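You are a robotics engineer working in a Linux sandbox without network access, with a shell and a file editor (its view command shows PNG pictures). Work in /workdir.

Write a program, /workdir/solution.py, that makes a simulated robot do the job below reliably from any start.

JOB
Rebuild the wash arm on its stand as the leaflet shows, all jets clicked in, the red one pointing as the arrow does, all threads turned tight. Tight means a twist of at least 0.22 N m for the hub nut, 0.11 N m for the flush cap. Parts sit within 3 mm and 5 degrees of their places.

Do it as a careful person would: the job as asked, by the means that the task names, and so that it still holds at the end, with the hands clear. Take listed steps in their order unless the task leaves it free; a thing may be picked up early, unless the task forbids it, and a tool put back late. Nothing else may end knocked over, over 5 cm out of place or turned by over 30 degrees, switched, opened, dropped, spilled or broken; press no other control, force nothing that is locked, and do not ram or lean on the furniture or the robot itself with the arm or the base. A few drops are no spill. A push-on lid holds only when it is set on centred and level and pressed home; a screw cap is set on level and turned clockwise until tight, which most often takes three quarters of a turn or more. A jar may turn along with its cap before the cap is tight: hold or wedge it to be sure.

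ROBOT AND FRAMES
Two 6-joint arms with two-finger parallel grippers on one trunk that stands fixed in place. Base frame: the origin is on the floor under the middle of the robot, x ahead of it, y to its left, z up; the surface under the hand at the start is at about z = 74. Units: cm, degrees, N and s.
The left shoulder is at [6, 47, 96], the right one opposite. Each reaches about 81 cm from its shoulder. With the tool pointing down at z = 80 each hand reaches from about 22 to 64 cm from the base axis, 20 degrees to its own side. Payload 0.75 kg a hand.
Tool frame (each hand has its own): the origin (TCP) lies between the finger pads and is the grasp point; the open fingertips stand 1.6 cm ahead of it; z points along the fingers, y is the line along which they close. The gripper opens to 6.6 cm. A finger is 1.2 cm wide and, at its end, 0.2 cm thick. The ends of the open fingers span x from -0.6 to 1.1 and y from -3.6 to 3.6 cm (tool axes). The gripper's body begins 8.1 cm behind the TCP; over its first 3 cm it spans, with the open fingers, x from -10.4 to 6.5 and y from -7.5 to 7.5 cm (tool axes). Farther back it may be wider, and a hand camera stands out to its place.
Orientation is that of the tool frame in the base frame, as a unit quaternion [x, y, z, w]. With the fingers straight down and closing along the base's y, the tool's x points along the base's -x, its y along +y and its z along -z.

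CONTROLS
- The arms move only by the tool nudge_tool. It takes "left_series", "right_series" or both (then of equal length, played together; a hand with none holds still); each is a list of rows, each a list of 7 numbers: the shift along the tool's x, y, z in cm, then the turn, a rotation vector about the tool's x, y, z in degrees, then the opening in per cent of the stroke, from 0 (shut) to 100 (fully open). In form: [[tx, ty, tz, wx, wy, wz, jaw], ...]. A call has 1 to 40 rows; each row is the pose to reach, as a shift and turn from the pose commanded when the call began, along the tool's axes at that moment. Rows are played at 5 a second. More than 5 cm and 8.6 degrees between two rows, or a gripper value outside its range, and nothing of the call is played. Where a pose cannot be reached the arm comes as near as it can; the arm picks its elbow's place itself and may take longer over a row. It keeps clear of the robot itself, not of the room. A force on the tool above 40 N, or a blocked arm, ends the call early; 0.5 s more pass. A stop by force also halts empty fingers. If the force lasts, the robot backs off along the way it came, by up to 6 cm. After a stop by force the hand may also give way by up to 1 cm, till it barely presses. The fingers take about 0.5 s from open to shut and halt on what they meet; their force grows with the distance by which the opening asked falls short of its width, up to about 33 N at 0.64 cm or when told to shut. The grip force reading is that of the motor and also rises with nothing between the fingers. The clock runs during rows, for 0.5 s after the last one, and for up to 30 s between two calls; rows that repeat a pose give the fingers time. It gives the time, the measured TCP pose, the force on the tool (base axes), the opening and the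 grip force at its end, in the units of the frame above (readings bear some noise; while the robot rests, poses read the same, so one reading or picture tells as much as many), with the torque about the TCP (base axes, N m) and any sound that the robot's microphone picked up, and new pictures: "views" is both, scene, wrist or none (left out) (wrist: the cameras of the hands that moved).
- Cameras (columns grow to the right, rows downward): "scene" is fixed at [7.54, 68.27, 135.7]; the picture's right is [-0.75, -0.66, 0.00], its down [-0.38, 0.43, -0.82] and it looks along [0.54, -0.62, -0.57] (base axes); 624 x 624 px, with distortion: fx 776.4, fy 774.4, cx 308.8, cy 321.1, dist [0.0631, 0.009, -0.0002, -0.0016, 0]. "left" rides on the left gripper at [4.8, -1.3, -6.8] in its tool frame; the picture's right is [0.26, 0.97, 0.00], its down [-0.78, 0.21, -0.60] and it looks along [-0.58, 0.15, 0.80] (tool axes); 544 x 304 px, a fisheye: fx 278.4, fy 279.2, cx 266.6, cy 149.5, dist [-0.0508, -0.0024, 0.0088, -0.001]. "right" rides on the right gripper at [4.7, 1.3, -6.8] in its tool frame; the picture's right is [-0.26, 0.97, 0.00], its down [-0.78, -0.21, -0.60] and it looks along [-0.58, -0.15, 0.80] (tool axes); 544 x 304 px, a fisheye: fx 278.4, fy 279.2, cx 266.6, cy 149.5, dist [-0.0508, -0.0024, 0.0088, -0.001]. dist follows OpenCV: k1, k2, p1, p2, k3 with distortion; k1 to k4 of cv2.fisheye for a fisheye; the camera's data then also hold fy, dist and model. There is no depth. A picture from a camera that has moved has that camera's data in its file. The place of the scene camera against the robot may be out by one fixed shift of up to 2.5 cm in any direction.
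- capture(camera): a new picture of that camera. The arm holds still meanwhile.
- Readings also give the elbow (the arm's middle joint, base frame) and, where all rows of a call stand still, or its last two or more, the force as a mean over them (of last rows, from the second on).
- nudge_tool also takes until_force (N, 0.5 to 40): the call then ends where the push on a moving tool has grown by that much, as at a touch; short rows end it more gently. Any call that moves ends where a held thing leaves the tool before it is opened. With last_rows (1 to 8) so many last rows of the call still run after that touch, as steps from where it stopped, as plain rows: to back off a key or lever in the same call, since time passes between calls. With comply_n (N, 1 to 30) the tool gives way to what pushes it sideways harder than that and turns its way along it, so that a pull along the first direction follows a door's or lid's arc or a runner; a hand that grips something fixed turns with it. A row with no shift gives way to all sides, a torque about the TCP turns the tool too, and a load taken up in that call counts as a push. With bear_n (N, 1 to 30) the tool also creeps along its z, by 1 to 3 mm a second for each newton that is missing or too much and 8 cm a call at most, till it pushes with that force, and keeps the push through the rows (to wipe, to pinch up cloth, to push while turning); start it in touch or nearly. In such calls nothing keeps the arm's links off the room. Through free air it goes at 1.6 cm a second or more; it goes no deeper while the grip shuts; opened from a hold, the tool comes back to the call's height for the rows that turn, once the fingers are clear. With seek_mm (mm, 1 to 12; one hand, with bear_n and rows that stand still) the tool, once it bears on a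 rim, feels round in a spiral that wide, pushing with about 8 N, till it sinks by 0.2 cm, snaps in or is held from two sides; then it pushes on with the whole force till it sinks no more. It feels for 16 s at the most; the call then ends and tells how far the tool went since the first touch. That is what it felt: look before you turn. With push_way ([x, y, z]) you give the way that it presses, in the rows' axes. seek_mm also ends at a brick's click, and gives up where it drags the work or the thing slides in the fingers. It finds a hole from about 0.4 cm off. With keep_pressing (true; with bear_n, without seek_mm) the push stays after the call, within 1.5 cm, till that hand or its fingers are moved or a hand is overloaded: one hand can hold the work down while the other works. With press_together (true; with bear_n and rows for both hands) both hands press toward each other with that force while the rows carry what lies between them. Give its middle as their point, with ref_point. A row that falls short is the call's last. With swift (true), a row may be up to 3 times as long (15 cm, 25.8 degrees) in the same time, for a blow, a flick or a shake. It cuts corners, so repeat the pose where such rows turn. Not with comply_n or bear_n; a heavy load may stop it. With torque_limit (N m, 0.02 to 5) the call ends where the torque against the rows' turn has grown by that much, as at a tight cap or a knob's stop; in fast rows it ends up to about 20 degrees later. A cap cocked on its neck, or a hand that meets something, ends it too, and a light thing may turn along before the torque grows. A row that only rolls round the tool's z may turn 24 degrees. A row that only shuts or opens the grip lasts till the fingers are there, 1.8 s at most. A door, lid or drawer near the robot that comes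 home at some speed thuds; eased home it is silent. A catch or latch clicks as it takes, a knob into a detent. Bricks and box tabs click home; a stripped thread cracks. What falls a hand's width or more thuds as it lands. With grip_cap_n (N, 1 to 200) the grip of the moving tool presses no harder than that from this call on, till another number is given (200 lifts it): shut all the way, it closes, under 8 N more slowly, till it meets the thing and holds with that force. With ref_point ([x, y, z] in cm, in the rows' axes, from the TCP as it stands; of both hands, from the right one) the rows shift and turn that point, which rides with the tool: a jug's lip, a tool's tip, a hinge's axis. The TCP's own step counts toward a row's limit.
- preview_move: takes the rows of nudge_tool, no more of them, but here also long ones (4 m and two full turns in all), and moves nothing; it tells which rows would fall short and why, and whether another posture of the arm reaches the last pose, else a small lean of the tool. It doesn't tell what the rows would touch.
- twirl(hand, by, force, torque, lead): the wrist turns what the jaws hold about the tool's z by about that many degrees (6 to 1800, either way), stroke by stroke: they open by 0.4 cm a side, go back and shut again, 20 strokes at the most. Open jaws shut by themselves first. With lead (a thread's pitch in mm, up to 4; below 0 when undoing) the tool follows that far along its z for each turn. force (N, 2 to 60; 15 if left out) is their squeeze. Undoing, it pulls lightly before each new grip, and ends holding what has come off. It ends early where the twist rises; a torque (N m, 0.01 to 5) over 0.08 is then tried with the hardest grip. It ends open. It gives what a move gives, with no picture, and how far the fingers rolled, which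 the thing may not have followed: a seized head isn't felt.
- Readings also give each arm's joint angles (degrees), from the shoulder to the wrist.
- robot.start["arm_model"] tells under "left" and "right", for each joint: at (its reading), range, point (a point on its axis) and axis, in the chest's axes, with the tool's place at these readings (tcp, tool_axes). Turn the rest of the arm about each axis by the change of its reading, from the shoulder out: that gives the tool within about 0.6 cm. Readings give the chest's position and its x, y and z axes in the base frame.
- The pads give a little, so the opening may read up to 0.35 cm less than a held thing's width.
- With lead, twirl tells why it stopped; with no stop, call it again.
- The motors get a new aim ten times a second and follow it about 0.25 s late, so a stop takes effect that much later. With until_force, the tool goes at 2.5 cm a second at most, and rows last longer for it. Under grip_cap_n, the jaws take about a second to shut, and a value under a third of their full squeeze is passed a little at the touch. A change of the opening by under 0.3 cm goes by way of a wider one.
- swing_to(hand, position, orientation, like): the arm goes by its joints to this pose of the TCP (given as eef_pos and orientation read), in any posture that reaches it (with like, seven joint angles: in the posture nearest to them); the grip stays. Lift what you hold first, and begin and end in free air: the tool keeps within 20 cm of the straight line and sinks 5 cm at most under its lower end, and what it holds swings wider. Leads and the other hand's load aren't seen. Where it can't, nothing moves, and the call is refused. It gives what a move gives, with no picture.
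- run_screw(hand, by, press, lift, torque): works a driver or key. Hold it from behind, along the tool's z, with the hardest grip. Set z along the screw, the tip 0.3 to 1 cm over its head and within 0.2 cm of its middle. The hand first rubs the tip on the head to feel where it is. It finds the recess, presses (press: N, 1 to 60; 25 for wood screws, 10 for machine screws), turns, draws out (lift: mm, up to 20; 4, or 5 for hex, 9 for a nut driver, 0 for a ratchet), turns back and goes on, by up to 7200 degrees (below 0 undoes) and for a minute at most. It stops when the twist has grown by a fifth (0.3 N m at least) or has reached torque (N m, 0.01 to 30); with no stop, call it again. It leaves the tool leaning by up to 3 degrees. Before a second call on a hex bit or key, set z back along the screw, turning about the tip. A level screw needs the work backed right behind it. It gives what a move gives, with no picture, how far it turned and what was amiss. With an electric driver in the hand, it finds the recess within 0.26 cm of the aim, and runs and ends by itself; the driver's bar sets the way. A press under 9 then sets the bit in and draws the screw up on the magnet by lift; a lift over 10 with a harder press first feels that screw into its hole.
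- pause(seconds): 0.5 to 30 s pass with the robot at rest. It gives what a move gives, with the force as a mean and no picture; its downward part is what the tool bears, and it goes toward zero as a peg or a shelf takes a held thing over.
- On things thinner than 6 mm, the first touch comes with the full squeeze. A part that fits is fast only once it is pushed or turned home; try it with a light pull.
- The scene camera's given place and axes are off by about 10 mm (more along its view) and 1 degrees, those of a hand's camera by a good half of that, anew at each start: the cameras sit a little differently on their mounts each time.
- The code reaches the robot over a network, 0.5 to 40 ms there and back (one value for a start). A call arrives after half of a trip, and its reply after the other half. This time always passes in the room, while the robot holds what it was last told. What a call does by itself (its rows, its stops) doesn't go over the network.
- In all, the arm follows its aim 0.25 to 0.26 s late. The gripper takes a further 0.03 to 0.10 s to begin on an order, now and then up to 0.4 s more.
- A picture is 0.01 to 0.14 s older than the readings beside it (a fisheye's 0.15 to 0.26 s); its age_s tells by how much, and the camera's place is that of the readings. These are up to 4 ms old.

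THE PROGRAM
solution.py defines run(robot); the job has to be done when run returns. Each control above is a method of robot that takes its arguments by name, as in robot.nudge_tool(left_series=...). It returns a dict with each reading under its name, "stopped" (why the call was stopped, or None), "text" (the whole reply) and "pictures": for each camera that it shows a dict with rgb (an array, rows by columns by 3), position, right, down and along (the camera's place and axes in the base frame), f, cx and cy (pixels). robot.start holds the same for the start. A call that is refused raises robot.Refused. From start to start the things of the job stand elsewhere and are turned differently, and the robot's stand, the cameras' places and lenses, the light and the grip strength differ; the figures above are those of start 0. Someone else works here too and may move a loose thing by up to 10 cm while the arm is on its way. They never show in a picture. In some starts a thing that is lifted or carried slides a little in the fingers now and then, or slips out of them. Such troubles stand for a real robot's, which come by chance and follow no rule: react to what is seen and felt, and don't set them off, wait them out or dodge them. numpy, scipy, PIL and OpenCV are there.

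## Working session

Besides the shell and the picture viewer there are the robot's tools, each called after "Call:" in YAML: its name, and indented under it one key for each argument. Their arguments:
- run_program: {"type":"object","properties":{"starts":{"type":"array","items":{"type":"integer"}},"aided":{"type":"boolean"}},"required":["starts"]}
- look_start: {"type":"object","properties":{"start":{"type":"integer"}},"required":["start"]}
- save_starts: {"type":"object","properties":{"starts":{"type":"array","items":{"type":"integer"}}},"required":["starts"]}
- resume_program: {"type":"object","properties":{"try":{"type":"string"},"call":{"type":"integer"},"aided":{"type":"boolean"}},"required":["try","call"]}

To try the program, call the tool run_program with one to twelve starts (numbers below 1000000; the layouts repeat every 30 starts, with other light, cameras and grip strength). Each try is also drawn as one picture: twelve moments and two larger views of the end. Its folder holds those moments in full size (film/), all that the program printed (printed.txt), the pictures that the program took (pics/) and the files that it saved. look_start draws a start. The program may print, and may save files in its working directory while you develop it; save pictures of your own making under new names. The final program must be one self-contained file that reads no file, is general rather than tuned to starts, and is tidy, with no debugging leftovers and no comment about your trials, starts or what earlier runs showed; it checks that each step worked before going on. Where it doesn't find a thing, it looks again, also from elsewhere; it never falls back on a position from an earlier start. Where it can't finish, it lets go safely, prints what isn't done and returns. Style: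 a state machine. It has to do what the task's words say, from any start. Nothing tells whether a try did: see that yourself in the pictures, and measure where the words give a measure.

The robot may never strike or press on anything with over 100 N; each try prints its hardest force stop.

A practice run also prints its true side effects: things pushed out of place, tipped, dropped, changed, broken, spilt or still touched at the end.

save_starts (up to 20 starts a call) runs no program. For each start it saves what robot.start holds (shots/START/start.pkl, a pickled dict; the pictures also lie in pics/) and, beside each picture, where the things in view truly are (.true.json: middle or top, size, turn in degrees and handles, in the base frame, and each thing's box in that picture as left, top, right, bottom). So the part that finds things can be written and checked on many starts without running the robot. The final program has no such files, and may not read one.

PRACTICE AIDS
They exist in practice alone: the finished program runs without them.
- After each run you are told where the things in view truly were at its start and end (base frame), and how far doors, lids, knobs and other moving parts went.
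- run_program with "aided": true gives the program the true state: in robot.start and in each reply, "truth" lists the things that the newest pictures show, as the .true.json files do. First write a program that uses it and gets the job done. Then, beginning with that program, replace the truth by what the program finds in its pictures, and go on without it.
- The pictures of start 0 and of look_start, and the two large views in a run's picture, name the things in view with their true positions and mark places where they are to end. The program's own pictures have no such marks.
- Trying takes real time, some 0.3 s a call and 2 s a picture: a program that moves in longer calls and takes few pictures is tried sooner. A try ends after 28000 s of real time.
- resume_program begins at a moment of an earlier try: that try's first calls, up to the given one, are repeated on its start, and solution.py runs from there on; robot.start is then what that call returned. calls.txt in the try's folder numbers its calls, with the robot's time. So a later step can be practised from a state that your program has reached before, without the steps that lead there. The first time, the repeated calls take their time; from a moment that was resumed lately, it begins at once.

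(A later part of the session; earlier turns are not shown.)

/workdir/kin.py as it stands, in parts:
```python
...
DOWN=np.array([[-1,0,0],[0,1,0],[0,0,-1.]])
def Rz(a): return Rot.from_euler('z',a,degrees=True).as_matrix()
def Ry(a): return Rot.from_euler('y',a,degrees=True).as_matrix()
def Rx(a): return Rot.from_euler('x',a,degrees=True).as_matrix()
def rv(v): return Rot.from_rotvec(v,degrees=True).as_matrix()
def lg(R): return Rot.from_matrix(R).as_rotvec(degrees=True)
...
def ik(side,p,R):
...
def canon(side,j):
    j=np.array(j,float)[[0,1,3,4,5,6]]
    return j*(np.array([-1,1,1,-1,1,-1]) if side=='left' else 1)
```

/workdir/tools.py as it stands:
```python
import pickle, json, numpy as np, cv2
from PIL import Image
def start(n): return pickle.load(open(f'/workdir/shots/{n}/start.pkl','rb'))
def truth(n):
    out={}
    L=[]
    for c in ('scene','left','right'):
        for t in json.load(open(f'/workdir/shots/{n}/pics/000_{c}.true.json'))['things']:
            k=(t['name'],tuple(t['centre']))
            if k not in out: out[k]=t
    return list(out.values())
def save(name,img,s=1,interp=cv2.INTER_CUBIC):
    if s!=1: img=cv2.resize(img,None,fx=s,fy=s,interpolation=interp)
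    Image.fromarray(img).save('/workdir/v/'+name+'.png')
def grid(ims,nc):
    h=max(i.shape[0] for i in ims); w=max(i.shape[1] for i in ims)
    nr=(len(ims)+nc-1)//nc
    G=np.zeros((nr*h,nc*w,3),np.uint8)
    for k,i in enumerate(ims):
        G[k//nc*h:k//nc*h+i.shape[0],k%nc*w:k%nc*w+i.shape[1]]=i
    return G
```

```bash
cd /workdir; cat > dev0.py <<'E'
import numpy as np, pickle
from kin import *
np.set_printoptions(precision=2,suppress=True,linewidth=200)
LOG=[]
def ok(side,p,R):
    q=ik(side,p,R)
    return q is not None and q[2]>22 and q[1]<69 and q[1]>-100 and abs(q[3])<170 and q[4]<124 and abs(q[5])<170 and q[2]<170
class Hand:
    def __init__(s,robot,side):
        s.r=robot; s.side=side; s.read(robot.start); s.cp=s.p.copy(); s.cR=s.R.copy(); s.jaw=100
    def read(s,d):
        s.d=d; s.p=np.array(d[s.side+'_eef_pos']); s.R=Rot.from_quat(d[s.side+'_orientation']).as_matrix()
        s.F=np.array(d[s.side+'_wrist_force']); s.w=d[s.side+'_gripper_width']
    def path(s,poses,tag='',quiet=False,**kw):
        rows=[[float(x) for x in [*(s.cR.T@(p-s.cp)),*lg(s.cR.T@R),j]] for p,R,j in poses]
        d=s.r.nudge_tool(**{s.side+'_series':rows},**kw)
        s.cp,s.cR,s.jaw=poses[-1]; s.read(d)
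        LOG.append(dict(side=s.side,cp=s.cp,cR=s.cR,d=d,tag=tag,p=s.p,R=s.R))
        if not quiet: s.show(tag)
        return d
    def show(s,tag):
        d=s.d
        extra=[l for l in d['text'].split('\n') if not l.startswith(('left_','right_','time','chest','left joints','right joints'))]
        print(s.side,tag,'at',s.p,'err',(s.p-s.cp),lg(s.R@s.cR.T).round(1),'F',d[s.side+'_wrist_force'],d[s.side+'_wrist_torque'],'w',s.w,d[s.side+'_gripper_force'],d['stopped'],d['time'],extra)
    def go(s,p,R=None,jaw=None,step=3,hold=1,tag='',**kw):
        R=s.cR if R is None else R; jaw=s.jaw if jaw is None else jaw; p=np.array(p,float)
        dp=p-s.cp; w=lg(s.cR.T@R)
        n=int(max(1,np.ceil(np.linalg.norm(dp)/step),np.ceil(np.linalg.norm(w)/8)))
        poses=[(s.cp+dp*k/n,s.cR@rv(w*k/n),jaw) for k in range(1,n+1)]
        if not all(ok(s.side,a,b) for a,b,_ in poses): print('UNREACH',tag,p); return None
        return s.path(poses+[poses[-1]]*hold,tag,**kw)
    def cap(s,tag='',cam=None):
        d=s.r.capture(camera=cam or s.side); LOG.append(dict(side=s.side,cp=s.cp,cR=s.cR,d=d,tag=tag,pic=cam or s.side,p=s.p,R=s.R,last=s.d)); return d
def dump(): pickle.dump(LOG,open('log.pkl','wb'))
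def pose(yaw,pitch=0,roll=0): return Rz(yaw)@Ry(-pitch)@Rx(roll)@DOWN
E
cat > solution.py <<'E'
import sys; sys.path.insert(0,'/workdir')
from dev0 import *
def run(robot):
    L=Hand(robot,'left'); R=Hand(robot,'right')
    rng=np.random.default_rng(0)
    R.go([30,-38,104],DOWN)
    for H,sg in ((L,1),(R,-1)):
        for (x,y,z,yaw,pit) in [(42,12,98,0,0),(45,28,98,0,0),(52,30,96,0,0),(54,25,92,0,15),(38,30,92,-20,10),(34,10,92,-40,0),(33,0,92,-60,0),(33,0,92,0,0),(33,0,92,40,0),(40,5,92,-30,25),(50,3,94,-30,30),(50,20,92,-70,0),(50,20,92,-110,0),(50,20,92,0,0),(46,20,92,50,0),(42,12,98,0,0)]:
            if H.go([x,sg*y,z],pose(sg*yaw,pit),hold=3): H.cap('cal')
        for j in (80,60,40,20,0,100):
            H.go(H.cp,jaw=j,hold=4); H.cap('jaw')
        H.go([35,sg*5,92],pose(-sg*50))
        c=H.cp.copy()
        for ax in np.eye(3):
            for k in list(range(1,9))+list(range(7,-9,-1))+list(range(-7,1)):
                H.go(c+ax*k*0.15,tag='step',hold=0,quiet=True)
        for t in range(4):
            robot.pause(seconds=1); H.go(H.cp,tag='wait')
        H.go([30,sg*38,104],DOWN)
    dump()
E
```

```text
(no output)
```

Call:
run_program:
  starts: [0,6,14]
  aided: true

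```text
start 0: the program ran to its end; ended at 270 s after 301 calls; force stops 0; side effects: none; picture: runs/004_start0/film.png
truly, at the start (base frame, cm): service stand middle [51.3, -6.2, 78.7], turned -89.0 degrees; bearing bush middle [63.8, 39.0, 76.0], turned -30.0 degrees; wash arm middle [57.5, 24.0, 77.1], turned 0.0 degrees; thrust washer middle [43.8, 36.6, 75.2], turned 54.0 degrees; hub nut middle [52.6, 39.4, 75.5], turned -23.0 degrees; flush cap middle [62.2, -23.3, 75.9], turned 132.0 degrees; flush cap middle [39.1, -8.2, 75.1], turned -34.0 degrees; spray jet middle [51.4, -22.3, 76.2], turned -136.0 degrees; spray jet middle [58.7, 0.8, 75.4], turned 151.0 degrees; spray jet middle [52.6, -30.8, 76.2], turned -141.0 degrees; spray jet middle [60.0, -35.8, 76.2], turned 38.0 degrees; spray jet middle [41.1, 2.9, 75.4], turned 17.0 degrees; drive jet middle [37.3, -1.5, 75.4], turned -27.0 degrees; jet board middle [52.0, -31.0, 74.9], turned -90.0 degrees; arm board middle [57.6, 29.0, 74.7], turned -90.0 degrees
truly, at the end (base frame, cm): service stand middle [51.3, -6.2, 78.7], turned -89.0 degrees; bearing bush middle [63.8, 39.0, 76.0], turned -30.0 degrees; wash arm middle [57.5, 24.0, 77.1], turned 0.0 degrees; thrust washer middle [43.8, 36.6, 75.2], turned 54.0 degrees; hub nut middle [52.6, 39.4, 75.5], turned -23.0 degrees; flush cap middle [62.2, -23.3, 75.9], turned 132.0 degrees; flush cap middle [39.1, -8.2, 75.1], turned -34.0 degrees; spray jet middle [51.4, -22.3, 76.2], turned -136.0 degrees; spray jet middle [58.7, 0.8, 75.4], turned 151.0 degrees; spray jet middle [52.6, -30.8, 76.2], turned -141.0 degrees; spray jet middle [60.0, -35.8, 76.2], turned 38.0 degrees; spray jet middle [41.1, 2.9, 75.4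], turned 17.0 degrees; drive jet middle [37.3, -1.5, 75.4], turned -27.0 degrees; jet board middle [52.0, -31.0, 74.9], turned -90.0 degrees; arm board middle [57.6, 29.0, 74.7], turned -90.0 degrees
ne 159.6 []
right  at [49.79 -3.22 93.9 ] err [-0.21 -0.22 -0.1 ] [-0.4  0.3 -0.2] F [-11.7, -12.6, -1.4] [0.09, -0.2, 0.08] w 6.61 0.0 None 161.6 []
right  at [ 50.13 -19.65  91.87] err [ 0.13  0.35 -0.13] [ 0.3  0.5 -0.2] F [-12.6, -7.3, -1.8] [0.18, -0.15, -0.01] w 6.61 0.0 None 164.1 []
right  at [ 50.08 -19.83  91.48] err [ 0.08  0.17 -0.52] [-0.1  0.6 -0.2] F [2.2, 1.9, -0.4] [0.02, -0.22, 0.02] w 6.61 0.0 None 166.2 []
right  at [ 50.   -19.91  91.48] err [ 0.    0.09 -0.52] [-0.1  0.8  0.3] F [1.5, 1.0, -1.7] [0.06, -0.22, 0.03] w 6.61 0.1 None 170.2 []
right  at [ 45.93 -19.88  91.11] err [-0.07  0.12 -0.89] [-0.5  1.1  0.4] F [13.2, 9.7, -0.1] [-0.05, 0.21, -0.04] w 6.61 0.0 None 172.7 []
right  at [ 41.94 -12.14  97.72] err [-0.06 -0.14 -0.28] [-0.1  0.5 -0.2] F [-11.0, -10.5, -3.9] [0.16, -0.13, -0.02] w 6.61 0.0 None 175.3 []
right  at [ 42.02 -12.09  97.68] err [ 0.02 -0.09 -0.32] [0.1 0.2 0.1] F [-7.4, -5.8, -2.5] [0.17, -0.11, 0.02] w 5.32 0.0 None 177.0 []
right  at [ 42.01 -12.09  97.68] err [ 0.01 -0.09 -0.32] [0.  0.3 0.1] F [-6.1, -5.6, -2.2] [0.2, -0.13, 0.02] w 3.97 0.0 None 178.8 []
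right  at [ 42.02 -12.09  97.69] err [ 0.02 -0.09 -0.31] [0.  0.3 0.1] F [-11.0, -11.1, -4.1] [0.19, -0.12, -0.02] w 2.59 0.1 None 180.3 []
right  at [ 42.08 -12.01  97.67] err [ 0.08 -0.01 -0.33] [0.2 0.1 0.1] F [5.7, 5.2, 4.5] [-0.1, 0.2, -0.03] w 1.33 0.0 None 182.1 []
right  at [ 42.06 -12.03  97.66] err [ 0.06 -0.03 -0.34] [0.1 0.1 0.1] F [-2.4, -2.6, -0.3] [0.17, -0.11, 0.02] w 0.0 26.4 None 183.8 []
right  at [ 42.03 -12.1   97.68] err [ 0.03 -0.1  -0.32] [0.  0.3 0.1] F [-8.1, -7.5, -3.9] [0.2, -0.13, -0.02] w 6.58 0.0 None 185.8 []
right  at [35.14 -4.91 92.52] err [0.14 0.09 0.52] [ 0.3 -0.4 -0.2] F [1.6, 0.2, 4.2] [-0.16, 0.22, -0.03] w 6.58 0.1 None 187.9 []
right wait at [34.99 -5.11 91.61] err [-0.01 -0.11 -0.39] [-0.6  0.1  0.1] F [-2.4, -3.3, -0.8] [0.04, -0.01, -0.05] w 6.58 0.0 None 259.6 []
right wait at [35.02 -5.09 91.61] err [ 0.02 -0.09 -0.39] [-0.6  0.1  0.1] F [-1.6, -3.1, -1.0] [-0.01, 0.0, 0.01] w 6.58 0.2 None 262.1 []
right wait at [35.03 -5.08 91.63] err [ 0.03 -0.08 -0.37] [-0.6  0.1  0.1] F [-1.5, -2.5, -0.5] [0.01, 0.01, 0.01] w 6.58 0.0 None 264.5 []
right wait at [35.03 -5.07 91.65] err [ 0.03 -0.07 -0.35] [-0.5  0.   0.1] F [-1.7, -1.7, -1.0] [0.01, -0.01, -0.03] w 6.58 0.1 None 266.9 []
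right  at [ 29.96 -38.03 104.  ] err [-0.04 -0.03  0.  ] [0.3 0.1 0.2] F [7.8, 3.0, 4.0] [0.0, 0.14, -0.02] w 6.58 0.0 None 270.2 []

start 6: the program ran to its end; ended at 277 s after 301 calls; force stops 0; side effects: none; picture: runs/004_start6/film.png
truly, at the start (base frame, cm): service stand middle [41.7, 1.8, 78.7], turned -68.0 degrees; bearing bush middle [59.8, 1.2, 75.5], turned 66.0 degrees; wash arm middle [57.3, 30.5, 77.1], turned 4.0 degrees; thrust washer middle [54.5, 16.4, 74.4], turned -32.0 degrees; hub nut middle [60.3, 15.1, 75.0], turned 169.0 degrees; flush cap middle [58.6, -16.9, 75.1], turned 116.0 degrees; flush cap middle [59.2, -24.6, 75.9], turned 24.0 degrees; spray jet middle [59.6, -9.6, 75.4], turned -51.0 degrees; spray jet middle [35.4, -25.0, 75.4], turned 13.0 degrees; spray jet middle [41.3, -17.8, 75.4], turned -81.0 degrees; spray jet middle [57.8, -43.2, 75.4], turned 117.0 degrees; spray jet middle [64.8, 5.3, 75.4], turned 16.0 degrees; drive jet middle [36.3, -14.9, 75.4], turned -128.0 degrees; jet board middle [52.0, -31.0, 74.9], turned -90.0 degrees; arm board middle [56.7, 33.6, 74.7], turned -92.0 degrees
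truly, at the end (base frame, cm): service stand middle [41.7, 1.8, 78.7], turned -68.0 degrees; bearing bush middle [59.8, 1.2, 75.5], turned 66.0 degrees; wash arm middle [57.3, 30.5, 77.1], turned 4.0 degrees; thrust washer middle [54.5, 16.4, 74.4], turned -32.0 degrees; hub nut middle [60.3, 15.1, 75.0], turned 169.0 degrees; flush cap middle [58.6, -16.9, 75.1], turned 116.0 degrees; flush cap middle [59.2, -24.6, 75.9], turned 24.0 degrees; spray jet middle [35.4, -25.0, 75.4], turned 13.0 degrees; spray jet middle [41.3, -17.8, 75.4], turned -81.0 degrees; spray jet middle [57.8, -43.2, 75.4], turned 117.0 degrees; spray jet middle [64.8, 5.3, 75.4], turned 16.0 degrees; drive jet middle [36.3, -14.9, 75.4], turned -128.0 degrees; jet board middle [52.0, -31.0, 74.9], turned -90.0 degrees; arm board middle [56.7, 33.6, 74.7], turned -92.0 degrees
at [50.04 -2.99 94.02] err [0.04 0.01 0.02] [-0.2  0.2 -0.4] F [-11.7, -12.7, -2.8] [0.14, -0.24, 0.04] w 6.64 0.1 None 164.7 []
right  at [ 49.71 -19.94  91.32] err [-0.29  0.06 -0.68] [-0.1  0.9 -0.4] F [3.4, 2.1, -1.2] [0.23, -0.17, -0.03] w 6.64 0.0 None 167.3 []
right  at [ 49.73 -19.94  91.37] err [-0.27  0.06 -0.63] [-0.1  0.8 -0. ] F [-6.0, -2.8, -3.8] [0.12, -0.09, 0.0] w 6.64 0.0 None 169.5 []
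right  at [ 49.9  -19.97  91.71] err [-0.1   0.03 -0.29] [0.  0.6 0.3] F [-4.2, -2.1, -0.8] [0.05, 0.1, 0.01] w 6.64 0.1 None 173.5 []
right  at [ 45.96 -19.86  91.13] err [-0.04  0.14 -0.87] [-0.5  1.  -0.1] F [14.1, 8.7, -0.4] [-0.12, 0.26, -0.04] w 6.64 0.2 None 176.0 []
right  at [ 41.87 -11.97  98.09] err [-0.13  0.03  0.09] [-0.2  0.2 -0.3] F [-11.4, -11.1, -5.3] [0.22, -0.14, -0.03] w 6.64 0.1 None 178.6 []
right  at [ 41.9  -11.87  98.07] err [-0.1   0.13  0.07] [ 0.1  0.1 -0. ] F [-8.1, -8.1, -3.3] [0.15, -0.27, 0.01] w 5.29 0.0 None 180.2 []
right  at [ 41.92 -11.91  98.08] err [-0.08  0.09  0.08] [ 0.   0.1 -0. ] F [-7.8, -7.3, -2.8] [0.23, -0.15, -0.02] w 4.01 0.0 None 182.0 []
right  at [ 41.9  -11.87  98.08] err [-0.1   0.13  0.08] [ 0.1  0.2 -0. ] F [-4.6, -4.7, -0.4] [-0.02, -0.12, -0.01] w 2.62 0.0 None 183.8 []
right  at [ 41.92 -11.91  98.08] err [-0.08  0.09  0.08] [ 0.   0.1 -0. ] F [-7.3, -7.2, -3.4] [0.25, -0.15, 0.0] w 1.33 0.0 None 185.8 []
right  at [ 41.9  -11.88  98.08] err [-0.1   0.12  0.08] [ 0.1  0.2 -0. ] F [-4.3, -3.9, -1.5] [0.01, -0.08, 0.04] w 0.02 19.1 None 187.5 []
right  at [ 41.91 -11.87  98.03] err [-0.09  0.13  0.03] [ 0.1  0.2 -0.1] F [5.6, 5.4, 2.5] [-0.23, 0.11, 0.0] w 6.57 0.0 None 189.9 []
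right  at [35.01 -4.89 92.45] err [0.01 0.11 0.45] [ 0.  -0.1 -0.5] F [-0.8, -0.3, 3.6] [-0.17, 0.2, -0.01] w 6.57 0.0 None 192.1 []
right wait at [34.96 -5.12 91.5 ] err [-0.04 -0.12 -0.5 ] [-0.6  0.2 -0.1] F [-3.9, -3.9, -2.6] [0.23, -0.15, -0.01] w 6.57 0.1 None 265.9 []
right wait at [34.97 -5.1  91.55] err [-0.03 -0.1  -0.45] [-0.6  0.1 -0.1] F [-2.2, -3.0, -2.7] [0.2, -0.11, -0.05] w 6.57 0.0 None 268.4 []
right wait at [34.98 -5.1  91.58] err [-0.02 -0.1  -0.42] [-0.6  0.1 -0.1] F [-2.2, -2.6, -1.3] [0.2, -0.11, 0.01] w 6.57 0.1 None 270.9 []
right wait at [35.   -5.09 91.61] err [ 0.   -0.09 -0.39] [-0.6  0.1 -0.1] F [-0.5, -2.0, -1.6] [0.17, -0.12, -0.01] w 6.57 0.1 None 273.4 []
right  at [ 30.15 -37.9  103.87] err [ 0.15  0.1  -0.13] [ 0.5 -0.3  0.1] F [7.5, 3.0, 3.0] [0.08, -0.36, -0.03] w 6.57 0.0 None 276.5 []

start 14: the program ran to its end; ended at 275 s after 301 calls; force stops 0; side effects: none; picture: runs/004_start14/film.png
truly, at the start (base frame, cm): service stand middle [47.2, 5.0, 78.7], turned -93.0 degrees; bearing bush middle [67.1, 37.4, 76.3], turned 0.0 degrees; wash arm middle [57.0, 24.0, 77.1], turned 0.0 degrees; thrust washer middle [35.3, 18.2, 74.4], turned -114.0 degrees; hub nut middle [47.9, 41.5, 75.0], turned -125.0 degrees; flush cap middle [40.1, -10.0, 75.1], turned 92.0 degrees; flush cap middle [59.7, -23.9, 75.9], turned -92.0 degrees; spray jet middle [48.5, -16.7, 75.4], turned -126.0 degrees; spray jet middle [54.0, -17.7, 75.4], turned -140.0 degrees; spray jet middle [62.0, -43.6, 75.4], turned -99.0 degrees; spray jet middle [67.1, -27.8, 75.4], turned 39.0 degrees; spray jet middle [59.4, -13.0, 75.4], turned -83.0 degrees; drive jet middle [40.5, -37.0, 75.6], turned -101.0 degrees; jet board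 middle [52.0, -31.0, 74.9], turned -90.0 degrees; arm board middle [57.0, 29.0, 74.7], turned -90.0 degrees
truly, at the end (base frame, cm): service stand middle [47.2, 5.0, 78.7], turned -93.0 degrees; bearing bush middle [67.1, 37.4, 76.3], turned 0.0 degrees; wash arm middle [57.0, 24.0, 77.1], turned 0.0 degrees; thrust washer middle [35.3, 18.2, 74.4], turned -114.0 degrees; hub nut middle [47.9, 41.5, 75.0], turned -125.0 degrees; flush cap middle [40.1, -10.0, 75.1], turned 92.0 degrees; flush cap middle [59.7, -23.9, 75.9], turned -92.0 degrees; spray jet middle [48.5, -16.7, 75.4], turned -126.0 degrees; spray jet middle [54.0, -17.7, 75.4], turned -140.0 degrees; spray jet middle [62.0, -43.6, 75.4], turned -99.0 degrees; spray jet middle [67.1, -27.8, 75.4], turned 39.0 degrees; spray jet middle [59.4, -13.0, 75.4], turned -83.0 degrees; drive jet middle [40.5, -37.0, 75.6], turned -101.0 degrees; jet board middle [52.0, -31.0, 74.9], turned -90.0 degrees; arm board middle [57.0, 29.0, 74.7], turned -90.0 degrees
 at [50.05 -3.22 93.88] err [ 0.05 -0.22 -0.12] [-0.6  0.1 -0. ] F [-9.9, -9.4, 0.4] [-0.21, 0.05, -0.08] w 6.61 0.0 None 163.9 []
right  at [ 49.9  -20.06  91.4 ] err [-0.1  -0.06 -0.6 ] [-0.3  0.8 -0.2] F [-4.6, -2.1, -2.5] [0.21, -0.19, -0.03] w 6.61 0.0 None 166.5 []
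right  at [ 50.09 -20.09  91.53] err [ 0.09 -0.09 -0.47] [-0.3  0.4 -0. ] F [0.1, 0.1, -1.6] [0.06, -0.28, 0.01] w 6.61 0.0 None 168.7 []
right  at [ 50.11 -20.1   91.57] err [ 0.11 -0.1  -0.43] [-0.3  0.2  0.3] F [-1.1, -0.9, -1.3] [0.01, -0.14, 0.02] w 6.61 0.0 None 172.7 []
right  at [ 46.19 -20.09  91.1 ] err [ 0.19 -0.09 -0.9 ] [-0.6  0.8 -0.1] F [12.7, 7.7, -0.8] [-0.05, 0.1, 0.0] w 6.61 0.2 None 175.2 []
right  at [ 42.08 -12.15  98.05] err [ 0.08 -0.15  0.05] [-0.2 -0.2 -0. ] F [-3.0, -3.1, -0.1] [-0.17, 0.1, 0.0] w 6.61 0.0 None 177.8 []
right  at [ 42.08 -12.14  98.06] err [ 0.08 -0.14  0.06] [-0.2 -0.2 -0. ] F [-8.1, -8.0, -3.1] [0.11, -0.13, 0.03] w 5.28 0.0 None 179.4 []
right  at [ 42.09 -12.12  98.06] err [ 0.09 -0.12  0.06] [-0.2 -0.2 -0. ] F [-7.7, -7.9, -2.9] [0.07, -0.14, 0.0] w 3.99 0.1 None 181.2 []
right  at [ 42.1  -12.11  98.07] err [ 0.1  -0.11  0.07] [-0.2 -0.3 -0. ] F [-4.8, -5.4, -0.4] [0.01, -0.08, 0.01] w 2.62 0.1 None 182.9 []
right  at [ 42.11 -12.11  98.07] err [ 0.11 -0.11  0.07] [-0.2 -0.3 -0. ] F [-5.5, -5.9, -0.6] [0.03, -0.07, 0.03] w 1.3 0.1 None 184.7 []
right  at [ 42.11 -12.11  98.05] err [ 0.11 -0.11  0.05] [-0.2 -0.2 -0. ] F [1.0, 1.0, 1.4] [-0.1, 0.07, 0.01] w 0.01 25.8 None 186.3 []
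right  at [ 42.11 -12.1   98.05] err [ 0.11 -0.1   0.05] [-0.2 -0.2 -0. ] F [-5.7, -4.8, -0.3] [0.0, -0.05, -0.01] w 6.61 0.1 None 188.3 []
right  at [35.24 -5.12 92.32] err [ 0.24 -0.12  0.32] [-0.1 -0.4 -0.2] F [-1.7, -1.1, 3.3] [-0.27, 0.12, -0.03] w 6.61 0.1 None 190.4 []
right wait at [35.14 -5.24 91.53] err [ 0.14 -0.24 -0.47] [-0.8 -0.2  0.1] F [-4.9, -5.9, -2.2] [0.21, -0.12, -0.03] w 6.61 0.1 None 264.1 []
right wait at [35.15 -5.21 91.54] err [ 0.15 -0.21 -0.46] [-0.7 -0.3  0.1] F [-3.0, -5.3, -2.1] [0.19, -0.09, 0.03] w 6.61 0.0 None 266.6 []
right wait at [35.16 -5.19 91.57] err [ 0.16 -0.19 -0.43] [-0.7 -0.3  0.1] F [-3.0, -3.7, -1.7] [0.14, -0.08, -0.02] w 6.61 0.0 None 269.0 []
right wait at [35.16 -5.2  91.63] err [ 0.16 -0.2  -0.37] [-0.7 -0.3  0.1] F [-2.2, -3.3, -1.7] [0.1, -0.08, 0.01] w 6.61 0.1 None 271.5 []
right  at [ 30.25 -37.85 103.93] err [ 0.25  0.15 -0.07] [-0.  -0.2  0. ] F [8.2, 4.1, 2.6] [0.17, -0.26, -0.03] w 6.61 0.0 None 274.6 []
```

```bash
cd /workdir; ls -la --time-style=full-iso runs/004_start*/{solution.py,log.pkl} | awk '{print $7,$9}'; python3 -c "import matplotlib; print(matplotlib.__version__)"; python3 -c "
from tools import *; from kin import *
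np.set_printoptions(precision=2,suppress=True,linewidth=200)
L=pickle.load(open('runs/004_start0/log.pkl','rb'))
for l in [l for l in L if l['tag']=='step' and l['side']=='right'][::2]:
    q=canon('right',l['d']['right_joint angles']); qc=ik('right',l['cp'],l['cR']); q=ik('right',l['p'],l['R'])
    W=np.r_[l['d']['right_wrist_force'],np.array(l['d']['right_wrist_torque'])*100]
    tau=jac('right',q).T@W/100
    print(l['cp']-[35,-5,92],l['p']-[35,-5,92],'dq',q-qc,'tau',tau)
"
```

```text
19:25:08.994433102 runs/004_start0/log.pkl
19:21:43.438805388 runs/004_start0/solution.py
19:25:09.382433119 runs/004_start14/log.pkl
19:21:42.487046307 runs/004_start14/solution.py
19:25:08.858433097 runs/004_start6/log.pkl
19:21:43.413757510 runs/004_start6/solution.py
[0.15 0.   0.  ] [0.14 0.1  0.18] dq [ 0.1   0.02 -0.38 -0.06  0.26  0.2 ] tau [0.03 0.56 2.26 0.11 1.66 0.05]
[0.45 0.   0.  ] [ 0.26 -0.01  0.06] dq [ 0.27 -0.27  0.36 -0.26 -0.07  0.41] tau [0.22 0.96 3.06 0.18 2.1  0.05]
[0.75 0.   0.  ] [ 0.52 -0.06  0.03] dq [ 0.25 -0.33  0.52 -0.2  -0.07  0.38] tau [0.31 1.53 4.22 0.26 2.73 0.09]
[1.05 0.   0.  ] [ 0.96 -0.04  0.12] dq [ 0.13 -0.15  0.03 -0.2   0.23  0.26] tau [-0.12  1.62  4.27  0.03  2.8   0.04]
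[1.05 0.   0.  ] [1.12 0.04 0.1 ] dq [ 0.02  0.3  -0.72 -0.14  0.63  0.14] tau [-0.19  0.01  0.37  0.05  0.39  0.05]
[0.75 0.   0.  ] [ 1.    0.   -0.15] dq [-0.15  0.69 -0.91 -0.19  0.59 -0.18] tau [-0.32 -1.52 -3.25 -0.08 -1.94  0.01]
[0.45 0.   0.  ] [ 0.78  0.04 -0.38] dq [-0.23  1.03 -1.06 -0.13  0.5  -0.26] tau [ 0.27 -1.06 -3.36  0.14 -2.23 -0.  ]
[0.15 0.   0.  ] [ 0.46  0.07 -0.68] dq [-0.22  1.47 -1.23 -0.05  0.59 -0.26] tau [-0.23 -1.4  -4.25 -0.03 -2.9  -0.  ]
[-0.15  0.    0.  ] [ 0.05 -0.01 -0.95] dq [-0.1   1.59 -0.9  -0.23  0.51 -0.11] tau [ 0.78 -0.64 -4.57  0.36 -3.47  0.03]
[-0.45  0.    0.  ] [-0.17 -0.11 -0.9 ] dq [-0.24  1.48 -0.8  -0.23  0.52 -0.25] tau [-0.29 -0.64 -4.91 -0.09 -3.73 -0.  ]
[-0.75  0.    0.  ] [-0.53 -0.01 -0.89] dq [-0.13  1.57 -0.98 -0.22  0.61 -0.14] tau [-0.24 -1.06 -5.02 -0.09 -3.6  -0.02]
[-1.05  0.    0.  ] [-0.85 -0.15 -1.01] dq [-0.2   1.35 -0.35 -0.22  0.2  -0.21] tau [-0.07 -1.09 -4.82  0.02 -3.38 -0.  ]
[-1.05  0.    0.  ] [-0.95 -0.09 -0.99] dq [-0.07  1.33 -0.35 -0.21  0.22 -0.08] tau [ 0.34  0.76 -2.09  0.21 -2.22  0.01]
[-0.75  0.    0.  ] [-1.   -0.14 -0.96] dq [ 0.21  0.88  0.37 -0.15  0.05  0.18] tau [-0.21  2.79  2.06 -0.03  0.2   0.01]
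[-0.45  0.    0.  ] [-0.63 -0.17 -0.62] dq [ 0.13  0.55  0.27 -0.18  0.23  0.26] tau [-0.25  2.27  2.72 -0.03  1.06  0.03]
[-0.15  0.    0.  ] [-0.29 -0.09 -0.24] dq [ 0.18  0.1   0.3  -0.28  0.03  0.33] tau [0.23 1.54 3.64 0.18 2.18 0.04]
[0.   0.15 0.  ] [0.   0.05 0.03] dq [ 0.01 -0.11  0.13 -0.2   0.1   0.15] tau [0.28 1.97 4.53 0.15 2.78 0.02]
[0.   0.45 0.  ] [ 0.14  0.3  -0.06] dq [-0.15  0.02  0.09 -0.2   0.01 -0.01] tau [-0.33  1.8   4.57 -0.12  2.92  0.01]
[0.   0.75 0.  ] [0.13 0.53 0.04] dq [-0.18 -0.17  0.22 -0.2   0.07 -0.2 ] tau [-0.19  1.85  4.72 -0.02  3.07 -0.02]
[0.   1.05 0.  ] [0.04 0.79 0.09] dq [-0.14 -0.31  0.37 -0.14  0.16 -0.18] tau [-0.05  1.82  4.55  0.    2.97 -0.02]
[0.   1.05 0.  ] [0.05 1.03 0.06] dq [ 0.02  0.1  -0.29 -0.2   0.31 -0.01] tau [-0.16 -1.31 -1.39 -0.04 -0.43 -0.02]
[0.   0.75 0.  ] [-0.08  0.87 -0.29] dq [ 0.23  0.67 -0.61 -0.22  0.47  0.21] tau [-0.14 -1.06 -3.07 -0.01 -2.05  0.01]
[0.   0.45 0.  ] [-0.16  0.47 -0.92] dq [ 0.24  1.18 -0.26 -0.22  0.28  0.38] tau [ 0.27 -1.08 -4.76  0.14 -3.45  0.02]
[0.   0.15 0.  ] [-0.06  0.16 -0.91] dq [ 0.15  1.28 -0.45 -0.23  0.37  0.29] tau [-0.32 -0.55 -4.57 -0.08 -3.53  0.01]
[ 0.   -0.15  0.  ] [-0.01 -0.06 -0.94] dq [ 0.16  1.5  -0.77 -0.23  0.46  0.3 ] tau [ 0.02 -0.73 -4.44  0.01 -3.29  0.02]
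[ 0.   -0.45  0.  ] [-0.15 -0.31 -1.05] dq [ 0.36  1.51 -0.55 -0.33  0.3   0.52] tau [ 0.33 -0.81 -4.71  0.19 -3.46  0.04]
[ 0.   -0.75  0.  ] [-0.06 -0.64 -0.94] dq [ 0.22  1.46 -0.68 -0.24  0.41  0.37] tau [-0.13 -0.53 -4.61 -0.05 -3.51 -0.  ]
[ 0.   -1.05  0.  ] [-0.11 -0.93 -0.88] dq [ 0.24  1.34 -0.58 -0.14  0.38  0.36] tau [ 0.41 -0.52 -4.59  0.17 -3.43  0.04]
[ 0.   -1.05  0.  ] [ 0.04 -1.05 -0.87] dq [ 0.02  1.31 -0.55 -0.14  0.37  0.15] tau [ 0.11  1.15 -0.08  0.05 -0.74  0.01]
[ 0.   -0.75  0.  ] [ 0.04 -1.04 -0.81] dq [-0.17  0.78  0.25 -0.14  0.11 -0.04] tau [-0.52  2.64  2.73 -0.2   0.84 -0.02]
[ 0.   -0.45  0.  ] [ 0.15 -0.66 -0.25] dq [-0.16  0.25  0.06 -0.29  0.12 -0.16] tau [-0.01  1.22  3.42 -0.02  2.13 -0.04]
[ 0.   -0.15  0.  ] [ 0.09 -0.42  0.12] dq [-0.14 -0.29  0.28 -0.3   0.19 -0.14] tau [0.14 1.38 4.28 0.12 2.81 0.02]
[0.   0.   0.15] [ 0.07 -0.17  0.17] dq [-0.06 -0.1   0.13 -0.3   0.14 -0.06] tau [-0.3   1.87  4.67 -0.11  2.93 -0.01]
[0.   0.   0.45] [ 0.02 -0.23  0.3 ] dq [-0.06 -0.    0.3  -0.28  0.14 -0.06] tau [-0.38  1.63  3.65 -0.1   2.17  0.02]
[0.   0.   0.75] [-0.01 -0.24  0.51] dq [-0.04  0.17  0.17 -0.27  0.34 -0.05] tau [0.24 2.01 3.51 0.13 1.86 0.  ]
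[0.   0.   1.05] [-0.07 -0.21  0.65] dq [ 0.01  0.29  0.28 -0.21  0.22 -0.01] tau [-0.24  2.25  3.46 -0.08  1.72 -0.03]
[0.   0.   1.05] [ 0.   -0.12  0.91] dq [ 0.01  0.25 -0.15 -0.22  0.43 -0.01] tau [-0.05  0.53  1.71 -0.03  1.38 -0.01]
[0.   0.   0.75] [0.1  0.05 0.87] dq [ 0.04  0.19 -0.56 -0.26  0.39  0.03] tau [ 0.01 -1.69 -2.51  0.03 -1.19 -0.  ]
[0.   0.   0.45] [0.09 0.03 0.63] dq [ 0.02 -0.01 -0.33 -0.22  0.2   0.  ] tau [ 0.18 -1.66 -2.43  0.06 -1.11 -0.01]
[0.   0.   0.15] [0.13 0.09 0.48] dq [ 0.04  0.01 -0.66 -0.28  0.41  0.14] tau [ 0.12 -2.14 -2.19  0.02 -0.68 -0.02]
[ 0.    0.   -0.15] [0.14 0.09 0.35] dq [ 0.02 -0.18 -0.67 -0.24  0.45  0.01] tau [-0.06 -2.29 -1.8  -0.04 -0.25  0.01]
[ 0.    0.   -0.45] [0.15 0.1  0.14] dq [ 0.04 -0.27 -0.68 -0.3   0.46  0.04] tau [-0.11 -1.9  -1.7  -0.03 -0.35  0.01]
[ 0.    0.   -0.75] [ 0.13  0.06 -0.35] dq [ 0.02 -0.1  -0.61 -0.28  0.47  0.13] tau [ 0.36 -2.1  -1.84  0.12 -0.39  0.01]
[ 0.    0.   -1.05] [ 0.13  0.05 -0.46] dq [ 0.02 -0.21 -0.79 -0.28  0.76  0.12] tau [-0.16 -1.39 -0.59 -0.06  0.32 -0.01]
[ 0.    0.   -1.05] [ 0.17  0.13 -0.63] dq [ 0.04 -0.13 -0.59 -0.3   0.23  0.05] tau [ 0.13 -1.19 -0.52  0.07  0.07 -0.01]
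[ 0.    0.   -0.75] [ 0.07  0.   -0.67] dq [ 0.07  0.11 -0.34 -0.36  0.31  0.09] tau [-0.08  0.6   2.65  0.01  1.81  0.  ]
[ 0.    0.   -0.45] [ 0.03 -0.09 -0.65] dq [ 0.05  0.22  0.01 -0.34  0.1   0.06] tau [-0.23  1.06  2.14 -0.12  1.15 -0.04]
[ 0.    0.   -0.15] [-0.03 -0.16 -0.6 ] dq [ 0.03  0.4   0.18 -0.27  0.1   0.03] tau [-0.3   1.53  2.91 -0.06  1.59  0.01]Traceback (most recent call last):
  File "<string>", line 1, in <module>
    import matplotlib; print(matplotlib.__version__)
    ^^^^^^^^^^^^^^^^^
ModuleNotFoundError: No module named 'matplotlib'
```

```bash
cd /workdir; cat >> tools.py <<'E'
K=(278.4,279.2,266.6,149.5); DK=(-0.0508,-0.0024,0.0088,-0.001)
def proj(X):
    X=np.asarray(X,float); r=np.hypot(X[...,0],X[...,1])+1e-12; t=np.arctan2(r,X[...,2]); t2=t*t
    s=t*(1+t2*(DK[0]+t2*(DK[1]+t2*(DK[2]+t2*DK[3]))))/r
    return np.stack([K[0]*s*X[...,0]+K[2],K[1]*s*X[...,1]+K[3]],-1)
def unproj(u):
    u=np.asarray(u,float); x=(u[...,0]-K[2])/K[0]; y=(u[...,1]-K[3])/K[1]; d=np.hypot(x,y)+1e-12; t=d.copy()
    for _ in range(8):
        t2=t*t; t=d/(1+t2*(DK[0]+t2*(DK[1]+t2*(DK[2]+t2*DK[3]))))
    s=np.sin(t)/d
    return np.stack([x*s,y*s,np.cos(t)],-1)
def campose(p): return np.array(p['position']),np.array([p['right'],p['down'],p['along']]).T
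E
python3 -c "
from tools import *; from kin import *
np.set_printoptions(precision=3,suppress=True,linewidth=200)
L=pickle.load(open('runs/004_start6/log.pkl','rb'))
T=truth(6); ims=[]
for l in [l for l in L if l['tag']=='cal'][::2]:
    p=l['d']['pictures'][l['side']]; c,R=campose(p); im=p['rgb'].copy()
    print(l['R'].T@(c-l['p']),(l['R'].T@R).ravel())
    for t in T:
        u=proj(R.T@(np.array(t['centre'])-c)); cv2.drawMarker(im,tuple(int(round(x)) for x in u),(255,0,255),cv2.MARKER_CROSS,7)
    ims.append(im)
save('a',grid(ims[:15],3))
"
```

```text
[ 4.808 -1.224 -6.746] [ 0.256 -0.775 -0.577  0.967  0.206  0.151  0.002 -0.597  0.802]
[ 4.789 -1.258 -6.765] [ 0.257 -0.776 -0.577  0.966  0.207  0.152  0.001 -0.596  0.803]
[ 4.805 -1.271 -6.761] [ 0.257 -0.776 -0.576  0.966  0.207  0.153  0.    -0.595  0.803]
[ 4.797 -1.282 -6.75 ] [ 0.258 -0.776 -0.576  0.966  0.207  0.153  0.001 -0.596  0.803]
[ 4.787 -1.214 -6.753] [ 0.258 -0.775 -0.577  0.966  0.206  0.155 -0.002 -0.597  0.802]
[ 4.815 -1.3   -6.755] [ 0.258 -0.775 -0.577  0.966  0.206  0.155 -0.002 -0.597  0.802]
[ 4.722 -1.298 -6.756] [ 0.256 -0.775 -0.577  0.967  0.206  0.153  0.    -0.597  0.802]
[ 4.79  -1.216 -6.796] [ 0.257 -0.776 -0.575  0.966  0.207  0.153  0.    -0.596  0.803]
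[ 4.801  1.204 -6.819] [-0.255 -0.775 -0.578  0.967 -0.204 -0.153  0.001 -0.598  0.802]
[ 4.788  1.219 -6.837] [-0.255 -0.777 -0.576  0.967 -0.205 -0.152  0.    -0.596  0.803]
[ 4.808  1.22  -6.878] [-0.255 -0.776 -0.576  0.967 -0.204 -0.153  0.001 -0.597  0.803]
[ 4.801  1.264 -6.854] [-0.257 -0.775 -0.577  0.967 -0.206 -0.153 -0.    -0.597  0.802]
[ 4.769  1.168 -6.845] [-0.254 -0.776 -0.577  0.967 -0.204 -0.152  0.    -0.596  0.803]
[ 4.788  1.218 -6.892] [-0.254 -0.776 -0.577  0.967 -0.205 -0.151 -0.001 -0.597  0.803]
[ 4.82   1.308 -6.844] [-0.254 -0.775 -0.579  0.967 -0.204 -0.152 -0.    -0.598  0.801]
[ 4.7    1.156 -6.855] [-0.254 -0.777 -0.575  0.967 -0.204 -0.152  0.001 -0.595  0.804]
```

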